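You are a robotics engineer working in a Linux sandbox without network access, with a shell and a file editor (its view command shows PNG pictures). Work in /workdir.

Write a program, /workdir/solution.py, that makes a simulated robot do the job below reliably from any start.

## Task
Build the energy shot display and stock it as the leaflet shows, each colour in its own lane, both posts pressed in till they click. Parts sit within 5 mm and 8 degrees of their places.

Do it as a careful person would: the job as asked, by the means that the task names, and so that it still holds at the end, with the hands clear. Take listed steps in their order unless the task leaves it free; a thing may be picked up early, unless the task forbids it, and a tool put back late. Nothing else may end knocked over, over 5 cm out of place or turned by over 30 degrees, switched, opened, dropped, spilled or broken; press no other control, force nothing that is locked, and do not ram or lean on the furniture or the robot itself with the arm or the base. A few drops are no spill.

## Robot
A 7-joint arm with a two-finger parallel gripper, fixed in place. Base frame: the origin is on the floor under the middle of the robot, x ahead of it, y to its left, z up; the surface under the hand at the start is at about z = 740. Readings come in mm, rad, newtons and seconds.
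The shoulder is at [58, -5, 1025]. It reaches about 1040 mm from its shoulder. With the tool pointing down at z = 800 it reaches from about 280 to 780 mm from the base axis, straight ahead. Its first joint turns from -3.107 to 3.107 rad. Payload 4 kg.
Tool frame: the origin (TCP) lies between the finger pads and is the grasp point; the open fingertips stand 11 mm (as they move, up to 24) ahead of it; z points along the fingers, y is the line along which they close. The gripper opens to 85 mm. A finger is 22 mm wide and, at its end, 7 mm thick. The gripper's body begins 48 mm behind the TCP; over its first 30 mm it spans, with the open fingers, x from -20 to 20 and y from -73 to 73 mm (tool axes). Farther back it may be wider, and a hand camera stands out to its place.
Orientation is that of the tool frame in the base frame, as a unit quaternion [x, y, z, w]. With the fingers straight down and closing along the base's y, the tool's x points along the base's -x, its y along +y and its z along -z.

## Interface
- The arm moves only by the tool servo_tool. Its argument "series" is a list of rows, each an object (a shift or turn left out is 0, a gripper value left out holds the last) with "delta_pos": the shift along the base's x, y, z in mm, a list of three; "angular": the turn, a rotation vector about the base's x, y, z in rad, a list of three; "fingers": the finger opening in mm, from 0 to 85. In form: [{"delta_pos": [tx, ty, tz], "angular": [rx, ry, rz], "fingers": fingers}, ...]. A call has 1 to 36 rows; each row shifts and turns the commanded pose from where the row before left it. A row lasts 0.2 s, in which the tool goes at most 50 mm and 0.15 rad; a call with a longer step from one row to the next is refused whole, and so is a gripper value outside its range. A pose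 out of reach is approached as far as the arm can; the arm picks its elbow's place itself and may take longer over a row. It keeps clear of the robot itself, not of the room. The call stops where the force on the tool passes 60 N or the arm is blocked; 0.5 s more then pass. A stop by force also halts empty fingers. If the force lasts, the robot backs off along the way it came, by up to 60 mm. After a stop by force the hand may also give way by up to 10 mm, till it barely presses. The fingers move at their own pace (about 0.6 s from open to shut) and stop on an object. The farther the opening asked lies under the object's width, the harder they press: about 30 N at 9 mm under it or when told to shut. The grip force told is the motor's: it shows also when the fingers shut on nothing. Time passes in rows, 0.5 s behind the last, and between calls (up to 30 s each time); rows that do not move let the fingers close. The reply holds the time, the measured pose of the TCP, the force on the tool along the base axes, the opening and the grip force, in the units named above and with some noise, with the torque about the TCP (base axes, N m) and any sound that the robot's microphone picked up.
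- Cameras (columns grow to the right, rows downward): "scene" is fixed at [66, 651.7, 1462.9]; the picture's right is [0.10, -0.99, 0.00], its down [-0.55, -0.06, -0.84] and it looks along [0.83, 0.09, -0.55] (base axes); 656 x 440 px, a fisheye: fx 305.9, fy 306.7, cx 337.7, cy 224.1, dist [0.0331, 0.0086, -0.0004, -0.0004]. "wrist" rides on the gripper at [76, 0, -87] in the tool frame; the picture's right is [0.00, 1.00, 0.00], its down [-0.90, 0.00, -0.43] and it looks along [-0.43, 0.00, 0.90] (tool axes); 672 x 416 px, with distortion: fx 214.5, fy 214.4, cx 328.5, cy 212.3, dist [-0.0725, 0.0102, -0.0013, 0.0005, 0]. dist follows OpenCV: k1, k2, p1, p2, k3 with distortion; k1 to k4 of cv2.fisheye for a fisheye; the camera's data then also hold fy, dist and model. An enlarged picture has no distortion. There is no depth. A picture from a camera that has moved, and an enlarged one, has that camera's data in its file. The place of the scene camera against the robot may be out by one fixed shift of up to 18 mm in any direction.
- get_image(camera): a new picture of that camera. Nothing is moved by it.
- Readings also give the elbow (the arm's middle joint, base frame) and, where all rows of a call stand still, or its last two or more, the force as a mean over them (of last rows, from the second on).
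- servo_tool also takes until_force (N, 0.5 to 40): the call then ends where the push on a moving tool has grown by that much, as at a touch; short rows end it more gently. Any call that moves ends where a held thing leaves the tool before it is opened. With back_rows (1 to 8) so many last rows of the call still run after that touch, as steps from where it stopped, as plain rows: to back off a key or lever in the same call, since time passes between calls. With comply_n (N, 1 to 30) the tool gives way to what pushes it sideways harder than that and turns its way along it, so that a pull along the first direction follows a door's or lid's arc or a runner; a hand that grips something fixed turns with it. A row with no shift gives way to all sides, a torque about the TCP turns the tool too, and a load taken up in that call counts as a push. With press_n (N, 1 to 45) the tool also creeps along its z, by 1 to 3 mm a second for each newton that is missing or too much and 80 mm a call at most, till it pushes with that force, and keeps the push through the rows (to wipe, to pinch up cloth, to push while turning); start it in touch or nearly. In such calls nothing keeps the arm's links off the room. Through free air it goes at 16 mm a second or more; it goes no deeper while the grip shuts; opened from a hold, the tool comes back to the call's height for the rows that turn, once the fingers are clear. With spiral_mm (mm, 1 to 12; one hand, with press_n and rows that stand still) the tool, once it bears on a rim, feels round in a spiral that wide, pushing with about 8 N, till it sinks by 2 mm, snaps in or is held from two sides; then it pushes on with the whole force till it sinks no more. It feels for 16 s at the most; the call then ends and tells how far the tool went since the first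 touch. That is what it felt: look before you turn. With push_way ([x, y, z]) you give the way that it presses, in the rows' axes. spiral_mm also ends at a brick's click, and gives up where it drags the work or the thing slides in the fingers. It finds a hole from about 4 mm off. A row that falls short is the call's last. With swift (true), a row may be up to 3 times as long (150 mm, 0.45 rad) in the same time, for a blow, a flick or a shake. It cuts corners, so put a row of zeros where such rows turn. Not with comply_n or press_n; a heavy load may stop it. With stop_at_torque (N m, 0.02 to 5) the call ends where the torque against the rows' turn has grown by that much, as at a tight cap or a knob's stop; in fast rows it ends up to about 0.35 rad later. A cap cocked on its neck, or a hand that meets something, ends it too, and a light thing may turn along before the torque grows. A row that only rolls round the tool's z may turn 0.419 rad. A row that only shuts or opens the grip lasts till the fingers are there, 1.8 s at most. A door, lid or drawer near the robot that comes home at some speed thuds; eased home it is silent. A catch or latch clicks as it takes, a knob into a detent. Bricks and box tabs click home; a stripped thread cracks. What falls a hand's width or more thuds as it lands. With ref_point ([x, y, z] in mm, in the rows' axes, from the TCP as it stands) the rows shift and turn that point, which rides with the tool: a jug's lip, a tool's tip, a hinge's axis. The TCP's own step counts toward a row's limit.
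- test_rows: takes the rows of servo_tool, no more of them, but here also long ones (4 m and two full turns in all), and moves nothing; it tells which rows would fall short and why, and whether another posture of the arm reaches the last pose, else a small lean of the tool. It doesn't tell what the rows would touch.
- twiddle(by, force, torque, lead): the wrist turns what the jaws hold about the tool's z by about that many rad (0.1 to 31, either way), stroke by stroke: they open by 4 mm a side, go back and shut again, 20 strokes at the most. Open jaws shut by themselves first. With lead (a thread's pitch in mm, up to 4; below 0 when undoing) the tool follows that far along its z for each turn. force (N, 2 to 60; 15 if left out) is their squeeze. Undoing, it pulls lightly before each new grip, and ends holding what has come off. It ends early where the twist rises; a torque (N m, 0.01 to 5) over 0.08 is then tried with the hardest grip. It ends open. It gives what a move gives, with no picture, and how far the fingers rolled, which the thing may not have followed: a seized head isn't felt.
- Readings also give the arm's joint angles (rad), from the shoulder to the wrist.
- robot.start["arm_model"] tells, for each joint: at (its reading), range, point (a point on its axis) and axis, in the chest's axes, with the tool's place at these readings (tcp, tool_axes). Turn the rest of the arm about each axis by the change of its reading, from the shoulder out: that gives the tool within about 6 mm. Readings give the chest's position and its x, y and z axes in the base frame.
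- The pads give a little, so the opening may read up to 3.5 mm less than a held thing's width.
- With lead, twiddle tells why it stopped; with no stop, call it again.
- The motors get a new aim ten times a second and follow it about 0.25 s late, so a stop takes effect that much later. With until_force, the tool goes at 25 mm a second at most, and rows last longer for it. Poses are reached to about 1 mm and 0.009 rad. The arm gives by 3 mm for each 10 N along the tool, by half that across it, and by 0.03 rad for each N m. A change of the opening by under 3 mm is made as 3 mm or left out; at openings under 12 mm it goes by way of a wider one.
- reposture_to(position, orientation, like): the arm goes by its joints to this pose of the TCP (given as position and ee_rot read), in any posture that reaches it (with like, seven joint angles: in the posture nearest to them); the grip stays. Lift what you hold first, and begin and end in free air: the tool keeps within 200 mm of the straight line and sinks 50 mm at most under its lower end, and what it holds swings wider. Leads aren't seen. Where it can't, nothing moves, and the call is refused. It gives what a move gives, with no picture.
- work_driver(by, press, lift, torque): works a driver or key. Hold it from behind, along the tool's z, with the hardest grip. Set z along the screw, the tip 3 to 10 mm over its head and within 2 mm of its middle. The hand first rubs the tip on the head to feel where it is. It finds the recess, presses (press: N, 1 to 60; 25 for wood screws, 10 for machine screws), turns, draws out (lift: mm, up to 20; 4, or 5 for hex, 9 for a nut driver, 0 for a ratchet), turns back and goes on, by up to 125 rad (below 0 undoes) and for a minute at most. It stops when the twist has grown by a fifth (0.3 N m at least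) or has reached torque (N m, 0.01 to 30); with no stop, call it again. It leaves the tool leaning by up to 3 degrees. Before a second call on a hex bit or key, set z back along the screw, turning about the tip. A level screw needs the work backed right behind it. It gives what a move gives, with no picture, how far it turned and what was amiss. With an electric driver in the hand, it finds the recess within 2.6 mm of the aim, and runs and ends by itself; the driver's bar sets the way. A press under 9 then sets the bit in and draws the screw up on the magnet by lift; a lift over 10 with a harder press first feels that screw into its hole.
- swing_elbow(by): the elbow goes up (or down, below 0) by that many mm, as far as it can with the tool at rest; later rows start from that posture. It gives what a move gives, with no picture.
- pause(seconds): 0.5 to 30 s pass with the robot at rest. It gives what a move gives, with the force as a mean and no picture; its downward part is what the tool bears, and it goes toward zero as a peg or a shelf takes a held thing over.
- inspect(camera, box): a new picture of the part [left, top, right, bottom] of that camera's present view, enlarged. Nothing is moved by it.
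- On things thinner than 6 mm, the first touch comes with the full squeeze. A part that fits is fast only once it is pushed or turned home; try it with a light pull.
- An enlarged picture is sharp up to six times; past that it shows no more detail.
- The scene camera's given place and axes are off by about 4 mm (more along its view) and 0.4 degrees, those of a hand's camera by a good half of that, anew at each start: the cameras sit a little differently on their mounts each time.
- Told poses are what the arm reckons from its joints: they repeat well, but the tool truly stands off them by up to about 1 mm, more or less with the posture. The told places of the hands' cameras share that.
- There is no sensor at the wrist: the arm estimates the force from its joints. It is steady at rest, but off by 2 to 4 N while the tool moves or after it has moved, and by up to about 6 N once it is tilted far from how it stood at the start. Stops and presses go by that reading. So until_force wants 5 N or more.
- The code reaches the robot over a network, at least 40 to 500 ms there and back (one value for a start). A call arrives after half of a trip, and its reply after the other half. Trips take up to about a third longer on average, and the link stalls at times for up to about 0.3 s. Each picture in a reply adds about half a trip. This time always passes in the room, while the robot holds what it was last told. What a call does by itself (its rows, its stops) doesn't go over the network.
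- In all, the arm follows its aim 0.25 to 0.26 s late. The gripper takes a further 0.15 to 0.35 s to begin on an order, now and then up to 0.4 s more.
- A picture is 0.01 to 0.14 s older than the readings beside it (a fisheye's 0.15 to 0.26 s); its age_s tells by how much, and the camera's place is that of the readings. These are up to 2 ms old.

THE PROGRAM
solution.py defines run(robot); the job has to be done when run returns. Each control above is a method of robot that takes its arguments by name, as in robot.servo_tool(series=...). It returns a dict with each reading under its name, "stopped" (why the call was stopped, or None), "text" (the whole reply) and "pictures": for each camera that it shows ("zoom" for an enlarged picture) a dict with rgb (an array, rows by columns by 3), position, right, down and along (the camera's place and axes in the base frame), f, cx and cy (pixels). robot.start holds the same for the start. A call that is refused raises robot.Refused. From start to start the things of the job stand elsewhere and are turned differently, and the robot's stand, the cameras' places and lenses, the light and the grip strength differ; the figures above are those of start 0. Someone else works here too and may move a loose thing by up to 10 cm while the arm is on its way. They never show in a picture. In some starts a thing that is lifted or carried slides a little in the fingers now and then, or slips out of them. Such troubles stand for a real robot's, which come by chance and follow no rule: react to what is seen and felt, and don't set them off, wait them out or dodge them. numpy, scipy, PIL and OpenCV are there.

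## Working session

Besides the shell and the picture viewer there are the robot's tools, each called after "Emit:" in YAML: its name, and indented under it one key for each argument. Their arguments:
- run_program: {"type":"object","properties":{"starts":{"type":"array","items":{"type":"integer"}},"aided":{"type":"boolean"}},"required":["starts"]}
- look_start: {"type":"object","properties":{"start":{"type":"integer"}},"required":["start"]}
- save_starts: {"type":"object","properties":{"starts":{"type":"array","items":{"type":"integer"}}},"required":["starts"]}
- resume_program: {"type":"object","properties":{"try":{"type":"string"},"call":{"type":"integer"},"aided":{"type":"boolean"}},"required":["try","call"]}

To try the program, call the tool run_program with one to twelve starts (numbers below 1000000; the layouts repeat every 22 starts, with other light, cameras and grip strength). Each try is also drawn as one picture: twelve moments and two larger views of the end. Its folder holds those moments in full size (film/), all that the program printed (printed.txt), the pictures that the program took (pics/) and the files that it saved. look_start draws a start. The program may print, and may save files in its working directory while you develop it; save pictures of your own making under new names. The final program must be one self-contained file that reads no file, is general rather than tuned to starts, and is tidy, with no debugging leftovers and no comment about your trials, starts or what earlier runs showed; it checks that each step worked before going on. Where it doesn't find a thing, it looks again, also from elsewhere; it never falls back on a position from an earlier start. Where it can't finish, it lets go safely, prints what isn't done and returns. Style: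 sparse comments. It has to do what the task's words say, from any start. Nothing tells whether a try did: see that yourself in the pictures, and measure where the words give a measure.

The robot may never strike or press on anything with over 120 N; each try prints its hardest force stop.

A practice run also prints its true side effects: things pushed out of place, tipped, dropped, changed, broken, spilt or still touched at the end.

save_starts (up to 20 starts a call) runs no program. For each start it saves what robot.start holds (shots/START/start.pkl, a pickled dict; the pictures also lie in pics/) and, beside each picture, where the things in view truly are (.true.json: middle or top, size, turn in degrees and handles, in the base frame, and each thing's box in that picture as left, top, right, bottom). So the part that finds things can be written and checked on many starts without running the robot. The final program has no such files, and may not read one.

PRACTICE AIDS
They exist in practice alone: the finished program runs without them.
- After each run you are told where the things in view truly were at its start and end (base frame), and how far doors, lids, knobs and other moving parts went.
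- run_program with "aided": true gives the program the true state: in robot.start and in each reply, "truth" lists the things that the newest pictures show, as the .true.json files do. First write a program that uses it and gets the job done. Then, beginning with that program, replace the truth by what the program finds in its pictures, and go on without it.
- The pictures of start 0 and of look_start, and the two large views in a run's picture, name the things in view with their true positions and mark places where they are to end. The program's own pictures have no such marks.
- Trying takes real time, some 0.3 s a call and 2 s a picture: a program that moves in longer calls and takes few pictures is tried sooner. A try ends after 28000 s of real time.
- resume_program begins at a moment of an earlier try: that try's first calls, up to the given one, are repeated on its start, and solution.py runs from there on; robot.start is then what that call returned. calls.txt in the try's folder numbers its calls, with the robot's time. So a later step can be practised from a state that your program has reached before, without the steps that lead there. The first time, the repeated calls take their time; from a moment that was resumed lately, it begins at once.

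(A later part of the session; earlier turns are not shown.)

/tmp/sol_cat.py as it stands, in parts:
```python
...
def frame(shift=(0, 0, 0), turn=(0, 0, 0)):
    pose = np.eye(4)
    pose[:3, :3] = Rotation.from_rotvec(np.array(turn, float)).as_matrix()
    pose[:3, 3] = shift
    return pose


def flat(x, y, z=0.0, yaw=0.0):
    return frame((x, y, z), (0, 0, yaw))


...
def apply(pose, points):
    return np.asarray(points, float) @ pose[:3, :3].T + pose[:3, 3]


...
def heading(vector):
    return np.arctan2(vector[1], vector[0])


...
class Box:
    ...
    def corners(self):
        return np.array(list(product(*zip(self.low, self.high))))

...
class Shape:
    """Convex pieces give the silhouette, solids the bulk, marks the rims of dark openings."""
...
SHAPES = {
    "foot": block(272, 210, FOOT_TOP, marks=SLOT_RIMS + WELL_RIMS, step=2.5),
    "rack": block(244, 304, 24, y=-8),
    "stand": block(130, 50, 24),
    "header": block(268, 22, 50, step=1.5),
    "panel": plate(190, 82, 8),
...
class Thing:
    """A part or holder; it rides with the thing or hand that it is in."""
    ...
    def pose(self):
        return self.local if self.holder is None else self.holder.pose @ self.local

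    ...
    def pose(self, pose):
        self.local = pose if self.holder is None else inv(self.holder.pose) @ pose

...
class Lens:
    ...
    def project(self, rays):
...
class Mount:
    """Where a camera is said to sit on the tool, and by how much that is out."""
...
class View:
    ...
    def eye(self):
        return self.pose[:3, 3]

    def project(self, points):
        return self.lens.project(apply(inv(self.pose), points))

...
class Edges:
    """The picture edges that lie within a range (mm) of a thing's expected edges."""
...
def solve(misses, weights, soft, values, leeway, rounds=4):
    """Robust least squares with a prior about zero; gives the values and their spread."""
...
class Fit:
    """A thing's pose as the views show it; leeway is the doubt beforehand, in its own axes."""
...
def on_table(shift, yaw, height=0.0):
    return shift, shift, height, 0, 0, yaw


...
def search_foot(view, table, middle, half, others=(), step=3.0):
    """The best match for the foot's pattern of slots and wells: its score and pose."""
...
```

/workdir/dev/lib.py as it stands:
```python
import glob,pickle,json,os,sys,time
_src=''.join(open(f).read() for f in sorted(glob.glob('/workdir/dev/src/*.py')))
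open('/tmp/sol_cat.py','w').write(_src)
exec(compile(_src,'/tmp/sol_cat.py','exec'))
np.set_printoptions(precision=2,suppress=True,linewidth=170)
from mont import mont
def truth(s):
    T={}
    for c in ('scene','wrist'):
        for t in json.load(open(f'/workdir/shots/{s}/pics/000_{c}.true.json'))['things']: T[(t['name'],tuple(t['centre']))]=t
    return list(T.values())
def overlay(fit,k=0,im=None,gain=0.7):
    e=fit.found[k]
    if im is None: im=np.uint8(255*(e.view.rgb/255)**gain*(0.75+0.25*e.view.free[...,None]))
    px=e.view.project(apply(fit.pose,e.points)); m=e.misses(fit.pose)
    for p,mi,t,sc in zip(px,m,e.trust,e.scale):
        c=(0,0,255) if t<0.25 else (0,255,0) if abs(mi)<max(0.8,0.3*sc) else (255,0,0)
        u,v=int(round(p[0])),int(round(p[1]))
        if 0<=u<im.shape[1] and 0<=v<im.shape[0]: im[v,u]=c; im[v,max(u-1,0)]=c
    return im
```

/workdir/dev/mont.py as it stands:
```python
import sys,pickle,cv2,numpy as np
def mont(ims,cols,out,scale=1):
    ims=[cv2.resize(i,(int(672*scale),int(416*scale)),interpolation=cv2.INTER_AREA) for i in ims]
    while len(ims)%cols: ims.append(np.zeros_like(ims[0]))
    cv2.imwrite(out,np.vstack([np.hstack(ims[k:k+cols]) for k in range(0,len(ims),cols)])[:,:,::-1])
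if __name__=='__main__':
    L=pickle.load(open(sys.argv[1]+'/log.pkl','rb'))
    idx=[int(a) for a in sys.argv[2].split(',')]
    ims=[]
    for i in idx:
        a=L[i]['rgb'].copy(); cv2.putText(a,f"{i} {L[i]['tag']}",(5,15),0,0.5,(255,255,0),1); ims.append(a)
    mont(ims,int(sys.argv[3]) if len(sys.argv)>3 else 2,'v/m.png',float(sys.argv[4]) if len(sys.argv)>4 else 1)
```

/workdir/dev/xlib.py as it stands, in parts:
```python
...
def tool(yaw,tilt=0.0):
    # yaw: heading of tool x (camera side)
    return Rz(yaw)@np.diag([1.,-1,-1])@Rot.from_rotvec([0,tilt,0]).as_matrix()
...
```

View /workdir/v/m.png

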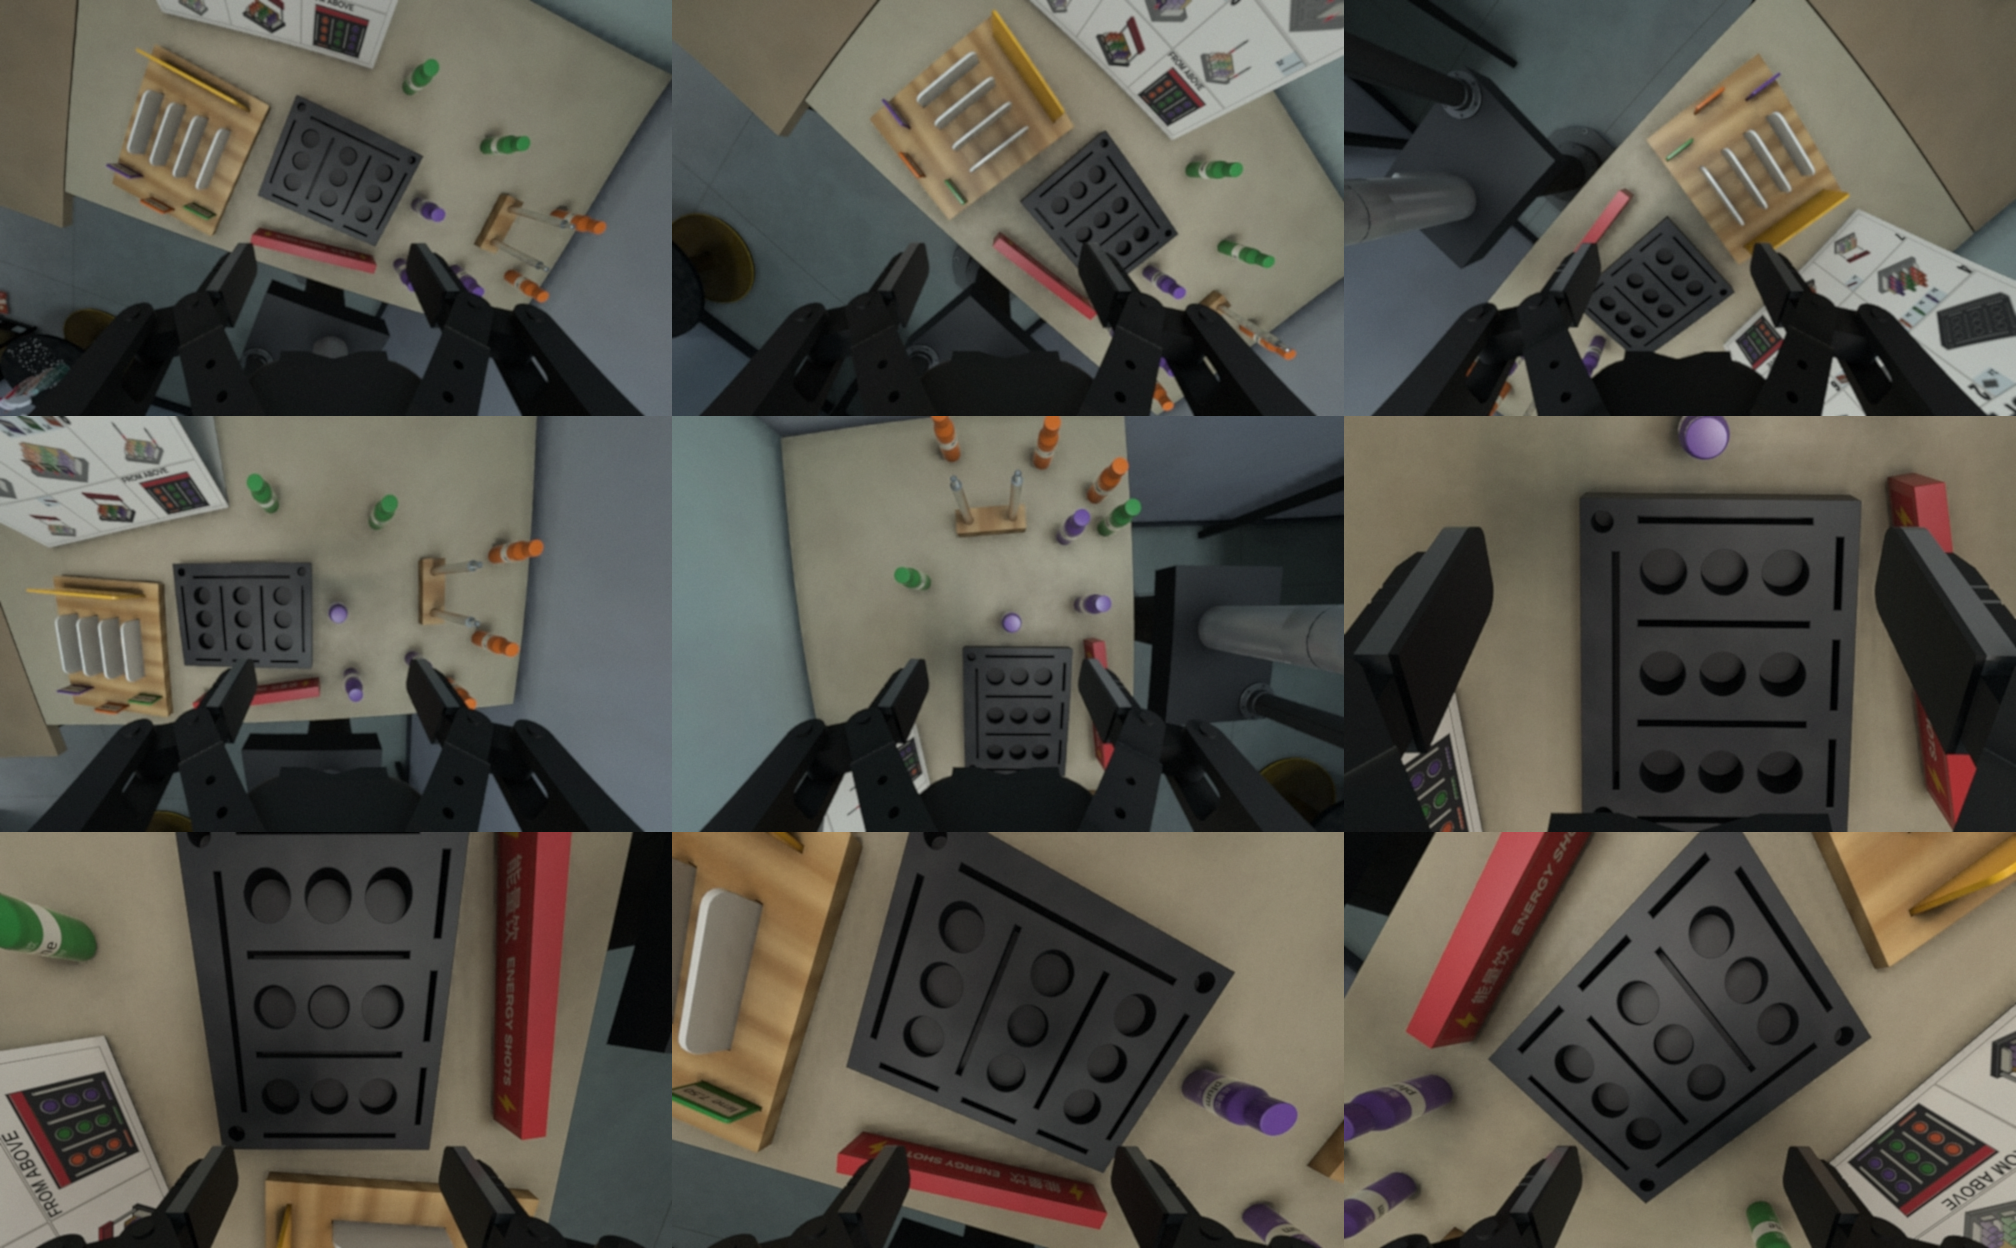

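```bash
cd /workdir/dev && cat >> lib.py <<'EOF'
def survey(s):
    d=pickle.load(open(glob.glob(f'/workdir/runs/0[01][09]_start{s}/survey.pkl')[0],'rb'))
    m=Mount(d['mount'])
    return m,[View(p,m,85) for p in d['wide']],[View(p,m,g) for p,g in d['cal']],d['truth']
EOF
cat > t_cal.py <<'EOF'
from lib import *
def calibrate(mount, views, foot, others, spans, free_f=False):
    guess, values = foot.pose, np.zeros(14)
    leeway = np.array([8,8,10,0.0,0.0,0.05, 2.5,2.5,3.5,0.005,0.005,0.005,0.4,0.01 if free_f else 0])
    f0=[v.lens.focal.copy() for v in views]
    def misses(v):
        mount.error = frame(v[6:9], v[9:12])
        for w,f in zip(views,f0): w.lens.focal=f*(1+v[13])
        foot.pose = guess @ frame(v[:3], v[3:6])
        return np.concatenate([e.misses(foot.pose) for e in found]) + v[12]
    for span in spans:
        found=[Edges(view,foot,foot.pose,others,span) for view in views]
        trust=np.concatenate([e.trust for e in found]); scale=np.concatenate([e.scale for e in found])
        values,spread=solve(misses,trust*0.05,np.maximum(0.6*span*scale,1),values,leeway)
        m=misses(values)
    class R: pass
    r=R(); r.found=found; r.pose=foot.pose; r.values=values; r.spread=spread; r.m=m; r.trust=trust
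    return r
if __name__=='__main__':
  for s in range(22,42):
    m,W,C,T=survey(s)
    F=[t for t in T if 'foot' in t['name']][0]
    t=time.time()
    sc,P=search_foot(C[2],740,C[2].tool[:3,3],120)
    foot=Thing('foot','black',P)
    f=Fit([C[2]],foot,[],on_table(8,0.06,10),(6,3,1.5)); foot.pose=f.pose
    r=calibrate(m,C,foot,[],(6,4,2.5,1.5,1.0))
    ok=r.trust>0.5
    print(s,round(sc,2),round(f.support,2),foot.pose[:3,3]-np.array(F['centre'])+(0,0,14),round(np.degrees(heading(foot.pose[:,0]))-F['yaw'],1),'mount',r.values[6:9],np.degrees(r.values[9:12]),'blur %.2f f %.4f'%tuple(r.values[12:]),'mad',np.median(np.abs(r.m[ok])).round(2),round(time.time()-t,1))
    if s==22:
        print(r.spread[:6],r.spread[6:9],np.degrees(r.spread[9:12]))
        mont([overlay(r,k) for k in range(4)],2,'/workdir/v/m.png',1.3)
EOF
python3 t_cal.py
```

```text
22 0.8 0.9 [ 0.68  0.55 -1.31] -0.4 mount [-1.6   1.91  2.97] [ 0.29 -0.16 -0.09] blur -0.35 f 0.0000 mad 0.23 0.8
[0.09 0.09 1.59 0.   0.   0.  ] [0.64 0.93 1.39] [0.1  0.11 0.08]
23 0.66 0.95 [-0.37 -0.29 -2.89] 0.3 mount [-0.64  0.16  0.65] [ 0.01 -0.02  0.16] blur -0.17 f 0.0000 mad 0.17 0.7
24 0.82 0.86 [0.1  0.48 0.96] -0.1 mount [1.66 0.07 0.92] [-0.02  0.14  0.01] blur -0.34 f 0.0000 mad 0.24 0.7
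25 0.36 0.95 [-0.33  1.58 -2.7 ] 0.4 mount [-2.54 -0.53 -2.76] [-0.11 -0.13  0.01] blur -0.22 f 0.0000 mad 0.23 0.7
26 0.67 0.92 [ 0.31 -0.35 -0.71] -0.1 mount [-0.04 -2.29  0.65] [ 0.13 -0.23 -0.06] blur -0.12 f 0.0000 mad 0.17 0.7
27 0.44 0.92 [-0.34 -0.18  1.13] -0.3 mount [0.04 0.9  2.23] [ 0.   -0.16  0.06] blur -0.30 f 0.0000 mad 0.2 0.7
28 0.74 0.96 [-0.72 -0.13 -1.54] -0.2 mount [ 1.29 -1.79  0.65] [ 0.16  0.18 -0.26] blur -0.02 f 0.0000 mad 0.13 0.7
29 0.7 0.93 [-0.86  0.03 -1.31] 0.2 mount [ 1.72 -0.44 -0.84] [-0.09  0.13  0.03] blur -0.15 f 0.0000 mad 0.17 0.7
30 0.62 0.89 [ 0.5   0.18 -1.74] 0.3 mount [-1.25 -0.57  0.75] [ 0.22  0.07 -0.03] blur -0.25 f 0.0000 mad 0.24 0.6
31 0.65 0.96 [-0.56 -0.23 -3.23] -0.4 mount [-0.13 -1.1  -2.68] [-0.06 -0.09  0.29] blur -0.08 f 0.0000 mad 0.21 0.6
32 0.56 0.92 [ 0.52 -0.1  -0.91] 0.0 mount [-0.78 -0.69 -0.8 ] [ 0.03 -0.09  0.02] blur -0.24 f 0.0000 mad 0.2 0.7
33 0.35 0.93 [ 0.86  0.25 -1.7 ] 0.4 mount [-0.04 -0.08 -2.84] [0.18 0.27 0.12] blur -0.14 f 0.0000 mad 0.25 0.7
34 0.64 0.9 [-0.57 -0.46 -0.84] -0.0 mount [-3.11  0.24 -0.29] [ 0.13 -0.23 -0.03] blur -0.19 f 0.0000 mad 0.25 0.7
35 0.62 0.98 [-0.59  0.19 -1.3 ] 0.2 mount [3.11 0.89 1.26] [0.01 0.06 0.01] blur -0.01 f 0.0000 mad 0.16 0.7
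36 0.46 0.91 [ 0.24 -0.01 -0.55] 0.1 mount [ 0.84 -1.42 -2.78] [-0.14 -0.04 -0.08] blur -0.16 f 0.0000 mad 0.17 0.7
37 0.55 0.95 [-0.58 -0.47 -0.7 ] 0.2 mount [-1.56  0.08 -0.15] [-0.2  -0.06 -0.12] blur -0.11 f 0.0000 mad 0.17 0.7
38 0.62 0.95 [ 0.47 -0.1   1.58] 0.1 mount [-0.01 -1.17 -0.89] [-0.12  0.13 -0.05] blur -0.20 f 0.0000 mad 0.18 0.7
39 0.35 0.92 [0.02 0.29 1.28] 0.3 mount [-1.39 -0.66  3.57] [0.27 0.08 0.18] blur -0.28 f 0.0000 mad 0.15 0.7
40 0.61 0.87 [ 0.43 -0.3  -0.56] 0.4 mount [0.3  1.82 3.38] [ 0.12  0.29 -0.16] blur -0.26 f 0.0000 mad 0.24 0.7
41 0.66 0.93 [-0.3  -0.21  0.22] -0.0 mount [ 1.9  -0.24 -0.79] [0.06 0.07 0.04] blur -0.31 f 0.0000 mad 0.18 0.7
```

View /workdir/v/m.png

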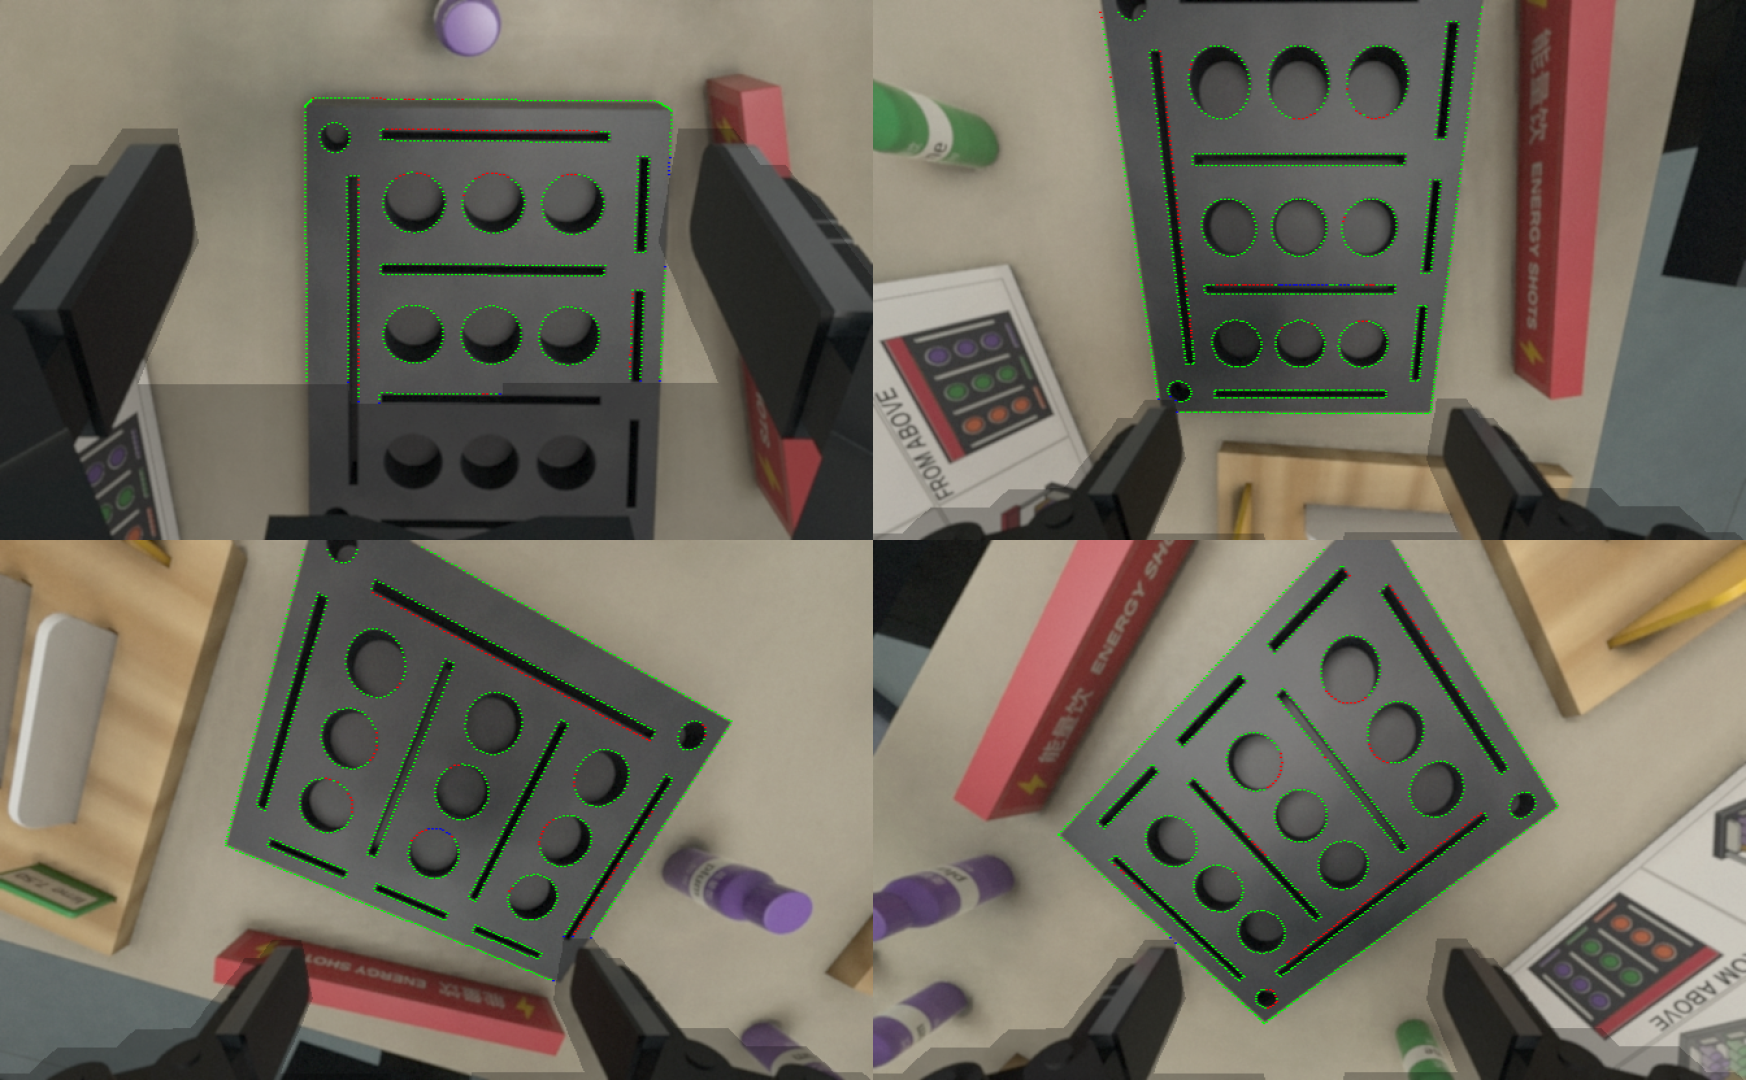

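```bash
cd /workdir/dev && cat > t_pad.py <<'EOF'
from lib import *
from t_cal import calibrate
ims=[]
for s in (22,28,35,39):
    m,W,C,T=survey(s)
    F=[t for t in T if 'foot' in t['name']][0]
    P=flat(*F['centre'][:2],F['foot_top_z'][0],np.radians(F['yaw']))
    foot=Thing('foot','black',P)
    r=calibrate(m,C,foot,[],(6,4,2.5,1.5,1.0))
    dz=F['foot_top_z'][0]-foot.pose[2,3]
    m.error=inv(m.told)@frame((0,0,-dz))@m.told@m.error
    v=C[0]
    im=cv2.resize(np.uint8(255*(v.rgb/255)**0.5),None,fx=3,fy=3,interpolation=cv2.INTER_CUBIC)
    for side in (-1,1):
        b=Box((-11,side*42.5,11),(11,side*49.5,-27)); c=b.corners()
        p=(v.project(apply(v.tool,c))+0.5)*3-0.5
        for i in range(8):
            for j in range(i):
                if (c[i]!=c[j]).sum()==1: cv2.line(im,tuple(np.int32(p[i]*16)),tuple(np.int32(p[j]*16)),(0,255,0),1,cv2.LINE_AA,4)
    ims.append(np.hstack([im[250:1100,:520],im[250:1100,-520:]]))
cv2.imwrite('/workdir/v/m.png',np.vstack([np.hstack(ims[:2]),np.hstack(ims[2:])])[:,:,::-1])
EOF
python3 t_pad.py
```

```text
(no output)
```

View /workdir/v/m.png

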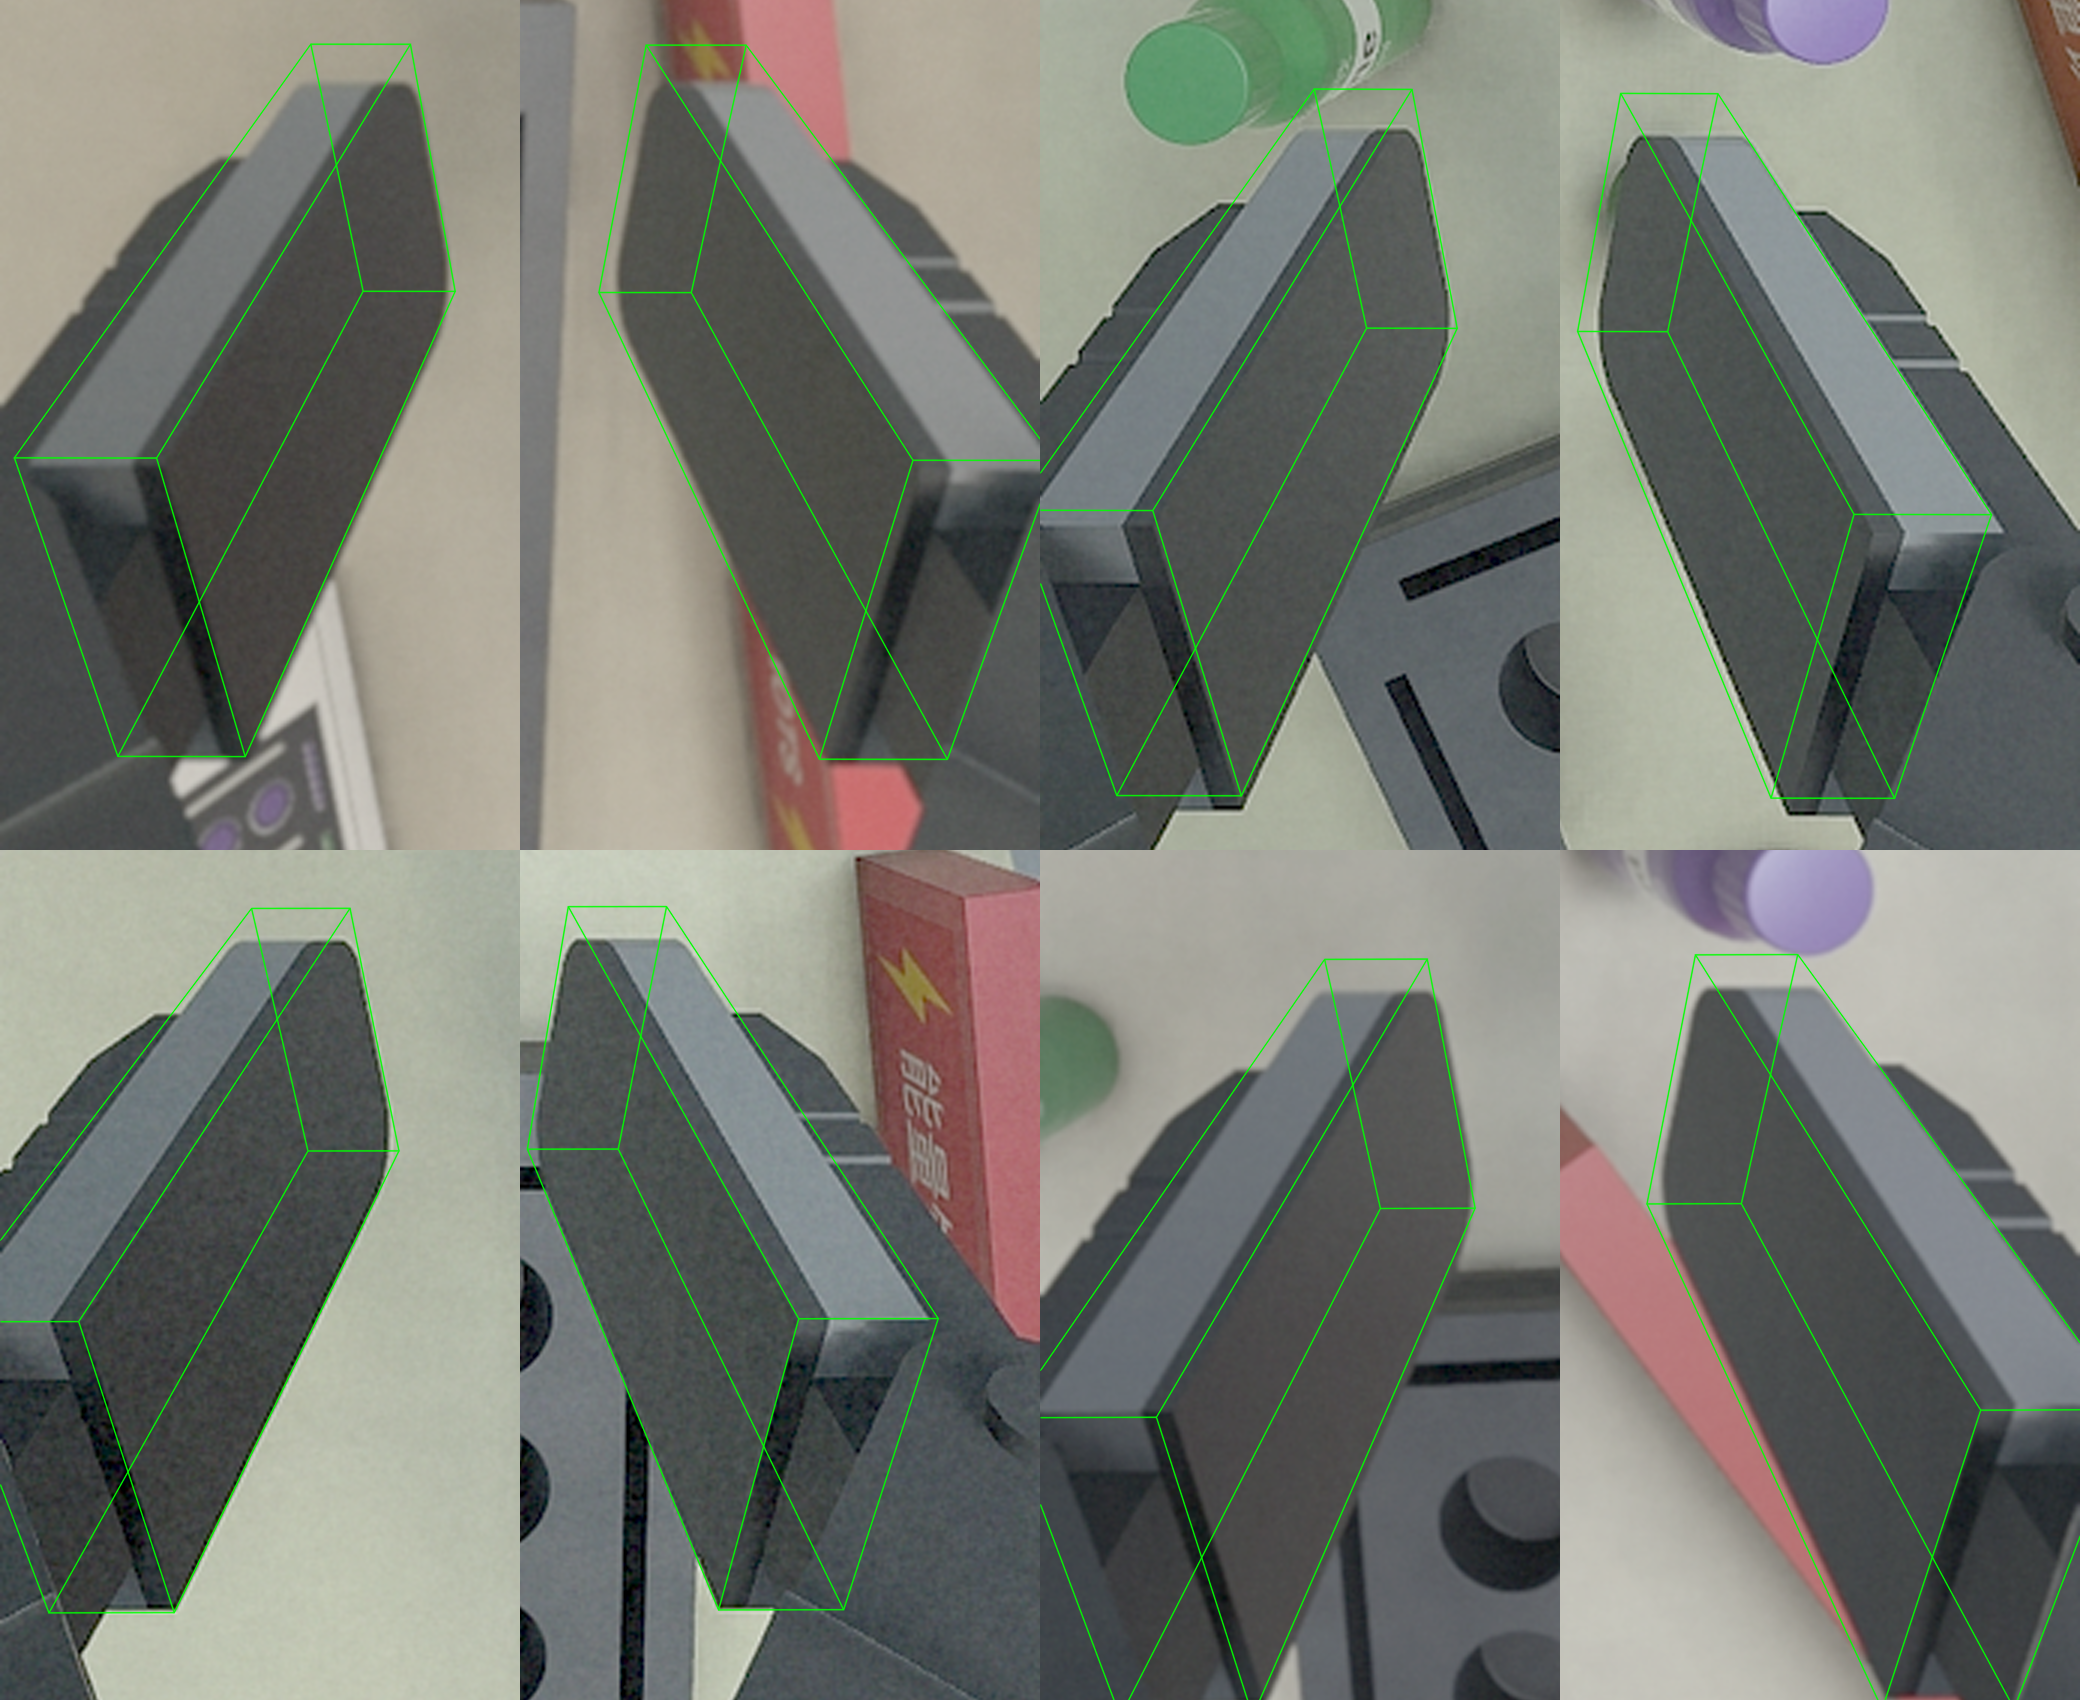

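```bash
cd /workdir/dev && cat > t_pad2.py <<'EOF'
from lib import *
def pads(g=42.7,w=11,tip=11,r=5,d=7.3,splay=0.0):
    angles=np.linspace(0,np.pi/2,9)
    half=[(w,-27)]+[(w-r*(1-np.cos(a)),tip-r*(1-np.sin(a))) for a in angles]
    pieces=[np.array([(a*x,side*(y+splay*z),z) for x,z in half for a in (-1,1) for y in (g,g+d)]) for side in (-1,1)]
    solids=[b for side in (-1,1) for b in (Box((-10,side*(g+d-1),7),(10,side*(g+16),-40)),Box((-13,side*(g-2),-22),(13,side*(g+16),-40)))]
    return Shape(pieces,solids,step=0.5)
def calibrate(mount, views, foot, fv, fingers, spans):
    guess, values = foot.pose, np.zeros(13)
    leeway = np.array([8,8,10,0.0,0.0,0.05, 2.5,2.5,3.5,0.005,0.005,0.005,0.4])
    def misses(v):
        mount.error = frame(v[6:9], v[9:12])
        foot.pose = guess @ frame(v[:3], v[3:6])
        return np.concatenate([e.misses(t.pose) for e,t in found]) + v[12]
    for span in spans:
        found=[(Edges(view,foot,foot.pose,[],span),foot) for view in views]+[(Edges(fv,fingers,fingers.pose,[],span*0.7),fingers)]
        trust=np.concatenate([e.trust*(0.01 if t is foot else 0.1) for e,t in found]); scale=np.concatenate([e.scale for e,t in found])
        values,spread=solve(misses,trust,np.maximum(0.6*span*scale,1),values,leeway)
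        m=misses(values)
    return values,spread,found
if __name__=='__main__':
  D={}
  for s in range(22,42):
    m,W,C,T=survey(s); D[s]=(m,C,T)
  p=np.array([42.9,11,11,5,7.0,0.0])
  for it in range(4):
    A=[];B=[];out=[];ims=[]
    for s,(m,C,T) in D.items():
        m.error=np.eye(4)
        F=[t for t in T if 'foot' in t['name']][0]
        foot=Thing('foot','black',flat(*F['centre'][:2],F['foot_top_z'][0],np.radians(F['yaw'])))
        SHAPES['pads']=pads(*p); fv=C[0]; fv.free[:]=1
        fingers=Thing('pads','black',fv.tool)
        v,sp,found=calibrate(m,C[1:],foot,fv,fingers,(6,5,4,2.5,1.5,1.0))
        err=foot.pose[:3,3]-np.array(F['centre'])+(0,0,14)
        e=found[-1][0]; mm=e.misses(fingers.pose)+v[12]
        fm=np.concatenate([x.misses(foot.pose)[x.trust>.5]+v[12] for x,t in found[:-1]])
        out.append([*err,*(m.told[:3,:3]@v[6:9]),*np.degrees(v[9:12]),np.median(np.abs(mm)),np.median(np.abs(fm))])
        class R: pass
        r=R(); r.found=[e]; r.pose=fingers.pose; ims.append(overlay(r))
        A.append(np.c_[e.points,mm/e.scale,e.trust])
    out=np.array(out); print(p); print(out.mean(0)); print(out.std(0))
    break
  print(out)
  A=np.vstack(A); A=A[A[:,4]>0.5]
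  for name,k in (('inner far side',(np.abs(A[:,1])<p[0]+.3)&(A[:,0]<-10.9)&(A[:,2]>-8)),('inner far side base',(np.abs(A[:,1])<p[0]+.3)&(A[:,0]<-10.9)&(A[:,2]<-8)),('far corner',(np.abs(A[:,1])<p[0]+.3)&(A[:,0]<-8)&(A[:,2]>8)),('tip',(A[:,2]>p[2]-.05)),('top',(np.abs(A[:,1])>p[0]+1)&(np.abs(A[:,1])<p[0]+6)),('outer',np.abs(A[:,1])>p[0]+6.9)):
      print(name,[(int((k&(A[:,1]*sd>0)).sum()),np.median(A[k&(A[:,1]*sd>0),3]).round(2)) for sd in (-1,1)])
  mont(ims[:4],2,'/workdir/v/m.png',1)
EOF
python3 t_pad2.py
```

```text
[42.9 11.  11.   5.   7.   0. ]
[-0.05  0.04  0.48  1.37 -0.34 -0.94 -0.16  0.06 -0.03  0.15  0.23]
[0.51 0.46 0.72 1.81 1.7  2.58 0.23 0.18 0.15 0.14 0.07]
[[ 0.7   0.55 -0.07 -1.73 -2.32  0.82  0.06 -0.01 -0.14  0.17  0.23]
 [-0.35 -0.27  0.58  0.78 -0.47 -2.79 -0.15 -0.05  0.19  0.14  0.18]
 [ 0.13  0.46  0.25  0.08  2.38  1.6  -0.13 -0.    0.07  0.2   0.26]
 [-0.32  1.6  -0.02  2.39 -3.79 -4.83 -0.19  0.1  -0.06  0.2   0.24]
 [ 0.31 -0.35 -0.31  2.91  0.31  1.39 -0.08 -0.28 -0.1   0.07  0.19]
 [-0.33 -0.18  0.22 -1.55 -0.28  2.5  -0.06 -0.09  0.03  0.1   0.21]
 [-0.71 -0.13 -0.67  2.36  0.48  0.7  -0.03  0.33 -0.27  0.19  0.18]
 [-0.84  0.03  0.25  1.34  1.3  -2.07 -0.16  0.22 -0.02  0.16  0.19]
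 [ 0.47  0.19  1.09  1.74 -1.53 -1.68 -0.03  0.12 -0.07  0.12  0.27]
 [-0.56 -0.23  0.54  3.4  -0.85 -5.48 -0.22  0.07  0.17  0.08  0.2 ]
 [ 0.51 -0.09  0.35  1.92 -1.74 -1.58 -0.12  0.08  0.03  0.16  0.23]
 [ 0.87  0.28  0.52  2.63 -0.64 -4.54 -0.03  0.34  0.17  0.06  0.28]
 [-0.55 -0.45  0.61  0.69 -2.84 -1.67  0.01 -0.26 -0.05  0.08  0.27]
 [-0.59  0.19  0.44 -0.28  2.99 -0.8  -0.16  0.09 -0.03  0.08  0.16]
 [ 0.24 -0.    0.65  3.51  0.79 -2.88 -0.3  -0.03 -0.09  0.15  0.18]
 [-0.51 -0.48  3.09  4.96 -0.09 -3.46 -1.03 -0.23 -0.44  0.71  0.47]
 [ 0.47 -0.08  0.08  2.68 -0.28  1.42 -0.37  0.17 -0.04  0.11  0.18]
 [ 0.05  0.28  0.7   0.35 -2.21  4.28 -0.01  0.24  0.17  0.12  0.18]
 [ 0.42 -0.29  0.43 -1.95  0.33  1.4  -0.08  0.23 -0.02  0.09  0.27]
 [-0.31 -0.2   0.85  1.16  1.76 -1.16 -0.04  0.11 -0.01  0.11  0.18]]
inner far side [(577, np.float64(0.0)), (593, np.float64(-0.0))]
inner far side base [(464, np.float64(0.02)), (429, np.float64(0.0))]
far corner [(140, np.float64(-0.0)), (159, np.float64(0.01))]
tip [(520, np.float64(0.0)), (492, np.float64(0.04))]
top [(197, np.float64(-0.04)), (165, np.float64(-0.06))]
outer [(156, np.float64(0.2)), (134, np.float64(0.19))]
```

```bash
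cd /workdir/dev && cat > t_pad3.py <<'EOF'
from t_pad2 import *
def calibrate(mount, views, foot, fv, fingers, spans):
    guess, values = foot.pose, np.zeros(13)
    leeway = np.array([8,8,10,0.0,0.0,0.05, 2.5,2.5,3.5,0.005,0.005,0.005,0.4])
    def misses(v):
        mount.error = frame(v[6:9], v[9:12])
        foot.pose = guess @ frame(v[:3], v[3:6])
        return np.concatenate([e.misses(t.pose) for e,t in found]) + v[12]
    for span,ps in spans:
        found=[(Edges(view,foot,foot.pose,[],span),foot) for view in views]+([(Edges(fv,fingers,fingers.pose,[],ps),fingers)] if ps else [])
        trust=np.concatenate([e.trust*(0.03 if t is foot else 0.2) for e,t in found]); scale=np.concatenate([e.scale*(span if t is foot else ps) for e,t in found])
        values,spread=solve(misses,trust,np.maximum(0.6*scale,1),values,leeway)
        m=misses(values)
        if not ps: v0=values
    return values,v0,found
D={}
for s in range(22,42):
    m,W,C,T=survey(s); D[s]=(m,C,T)
for p in eval(sys.argv[1]):
    out=[]
    for s,(m,C,T) in D.items():
        m.error=np.eye(4)
        F=[t for t in T if 'foot' in t['name']][0]
        foot=Thing('foot','black',flat(*F['centre'][:2],F['foot_top_z'][0],np.radians(F['yaw'])))
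        SHAPES['pads']=pads(*p); fv=C[0]; fv.free[:]=1
        fingers=Thing('pads','black',fv.tool)
        v,v0,found=calibrate(m,C[1:],foot,fv,fingers,((6,0),(4,0),(2,0),(2,3),(2,2),(1.5,1),(1,0.6)))
        err=foot.pose[:3,3]-np.array(F['centre'])+(0,0,14)
        e=found[-1][0]; mm=e.misses(fingers.pose)+v[12]
        fm=np.concatenate([x.misses(foot.pose)[x.trust>.5]+v[12] for x,t in found[:-1]])
        out.append([*err,*(m.told[:3,:3]@(v-v0)[6:9]),*np.degrees((v-v0)[9:12]),np.median(np.abs(mm)),np.median(np.abs(fm))])
    out=np.array(out); print(p); print(out.mean(0).round(3)); print(out.std(0).round(3))
EOF
python3 t_pad3.py "[(42.9,11,11,5,6.8,0),(42.9,11,10.5,5,6.8,0),(42.7,11,11,5,6.8,0),(42.7,11,11,6,6.8,0)]"
```

```text
(42.9, 11, 11, 5, 6.8, 0)
[-0.05  0.04  0.33  0.91 -0.37 -0.74 -0.16  0.07 -0.01  0.11  0.21]
[0.51 0.45 0.41 0.48 0.57 2.18 0.07 0.12 0.12 0.04 0.04]
(42.9, 11, 10.5, 5, 6.8, 0)
[-0.05  0.04  0.83  0.88 -0.37 -1.26 -0.14  0.07 -0.01  0.11  0.21]
[0.51 0.45 0.41 0.47 0.57 2.18 0.07 0.12 0.12 0.04 0.04]
(42.7, 11, 11, 5, 6.8, 0)
[-0.05  0.04 -0.08  0.42 -0.37 -0.38 -0.07  0.07 -0.01  0.11  0.2 ]
[0.51 0.46 0.41 0.47 0.56 2.17 0.07 0.12 0.12 0.04 0.04]
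(42.7, 11, 11, 6, 6.8, 0)
[-0.05  0.04  0.14  0.25 -0.36 -0.72 -0.03  0.07 -0.01  0.3   0.21]
[0.51 0.45 0.39 0.46 0.53 2.16 0.07 0.11 0.1  0.05 0.04]
```

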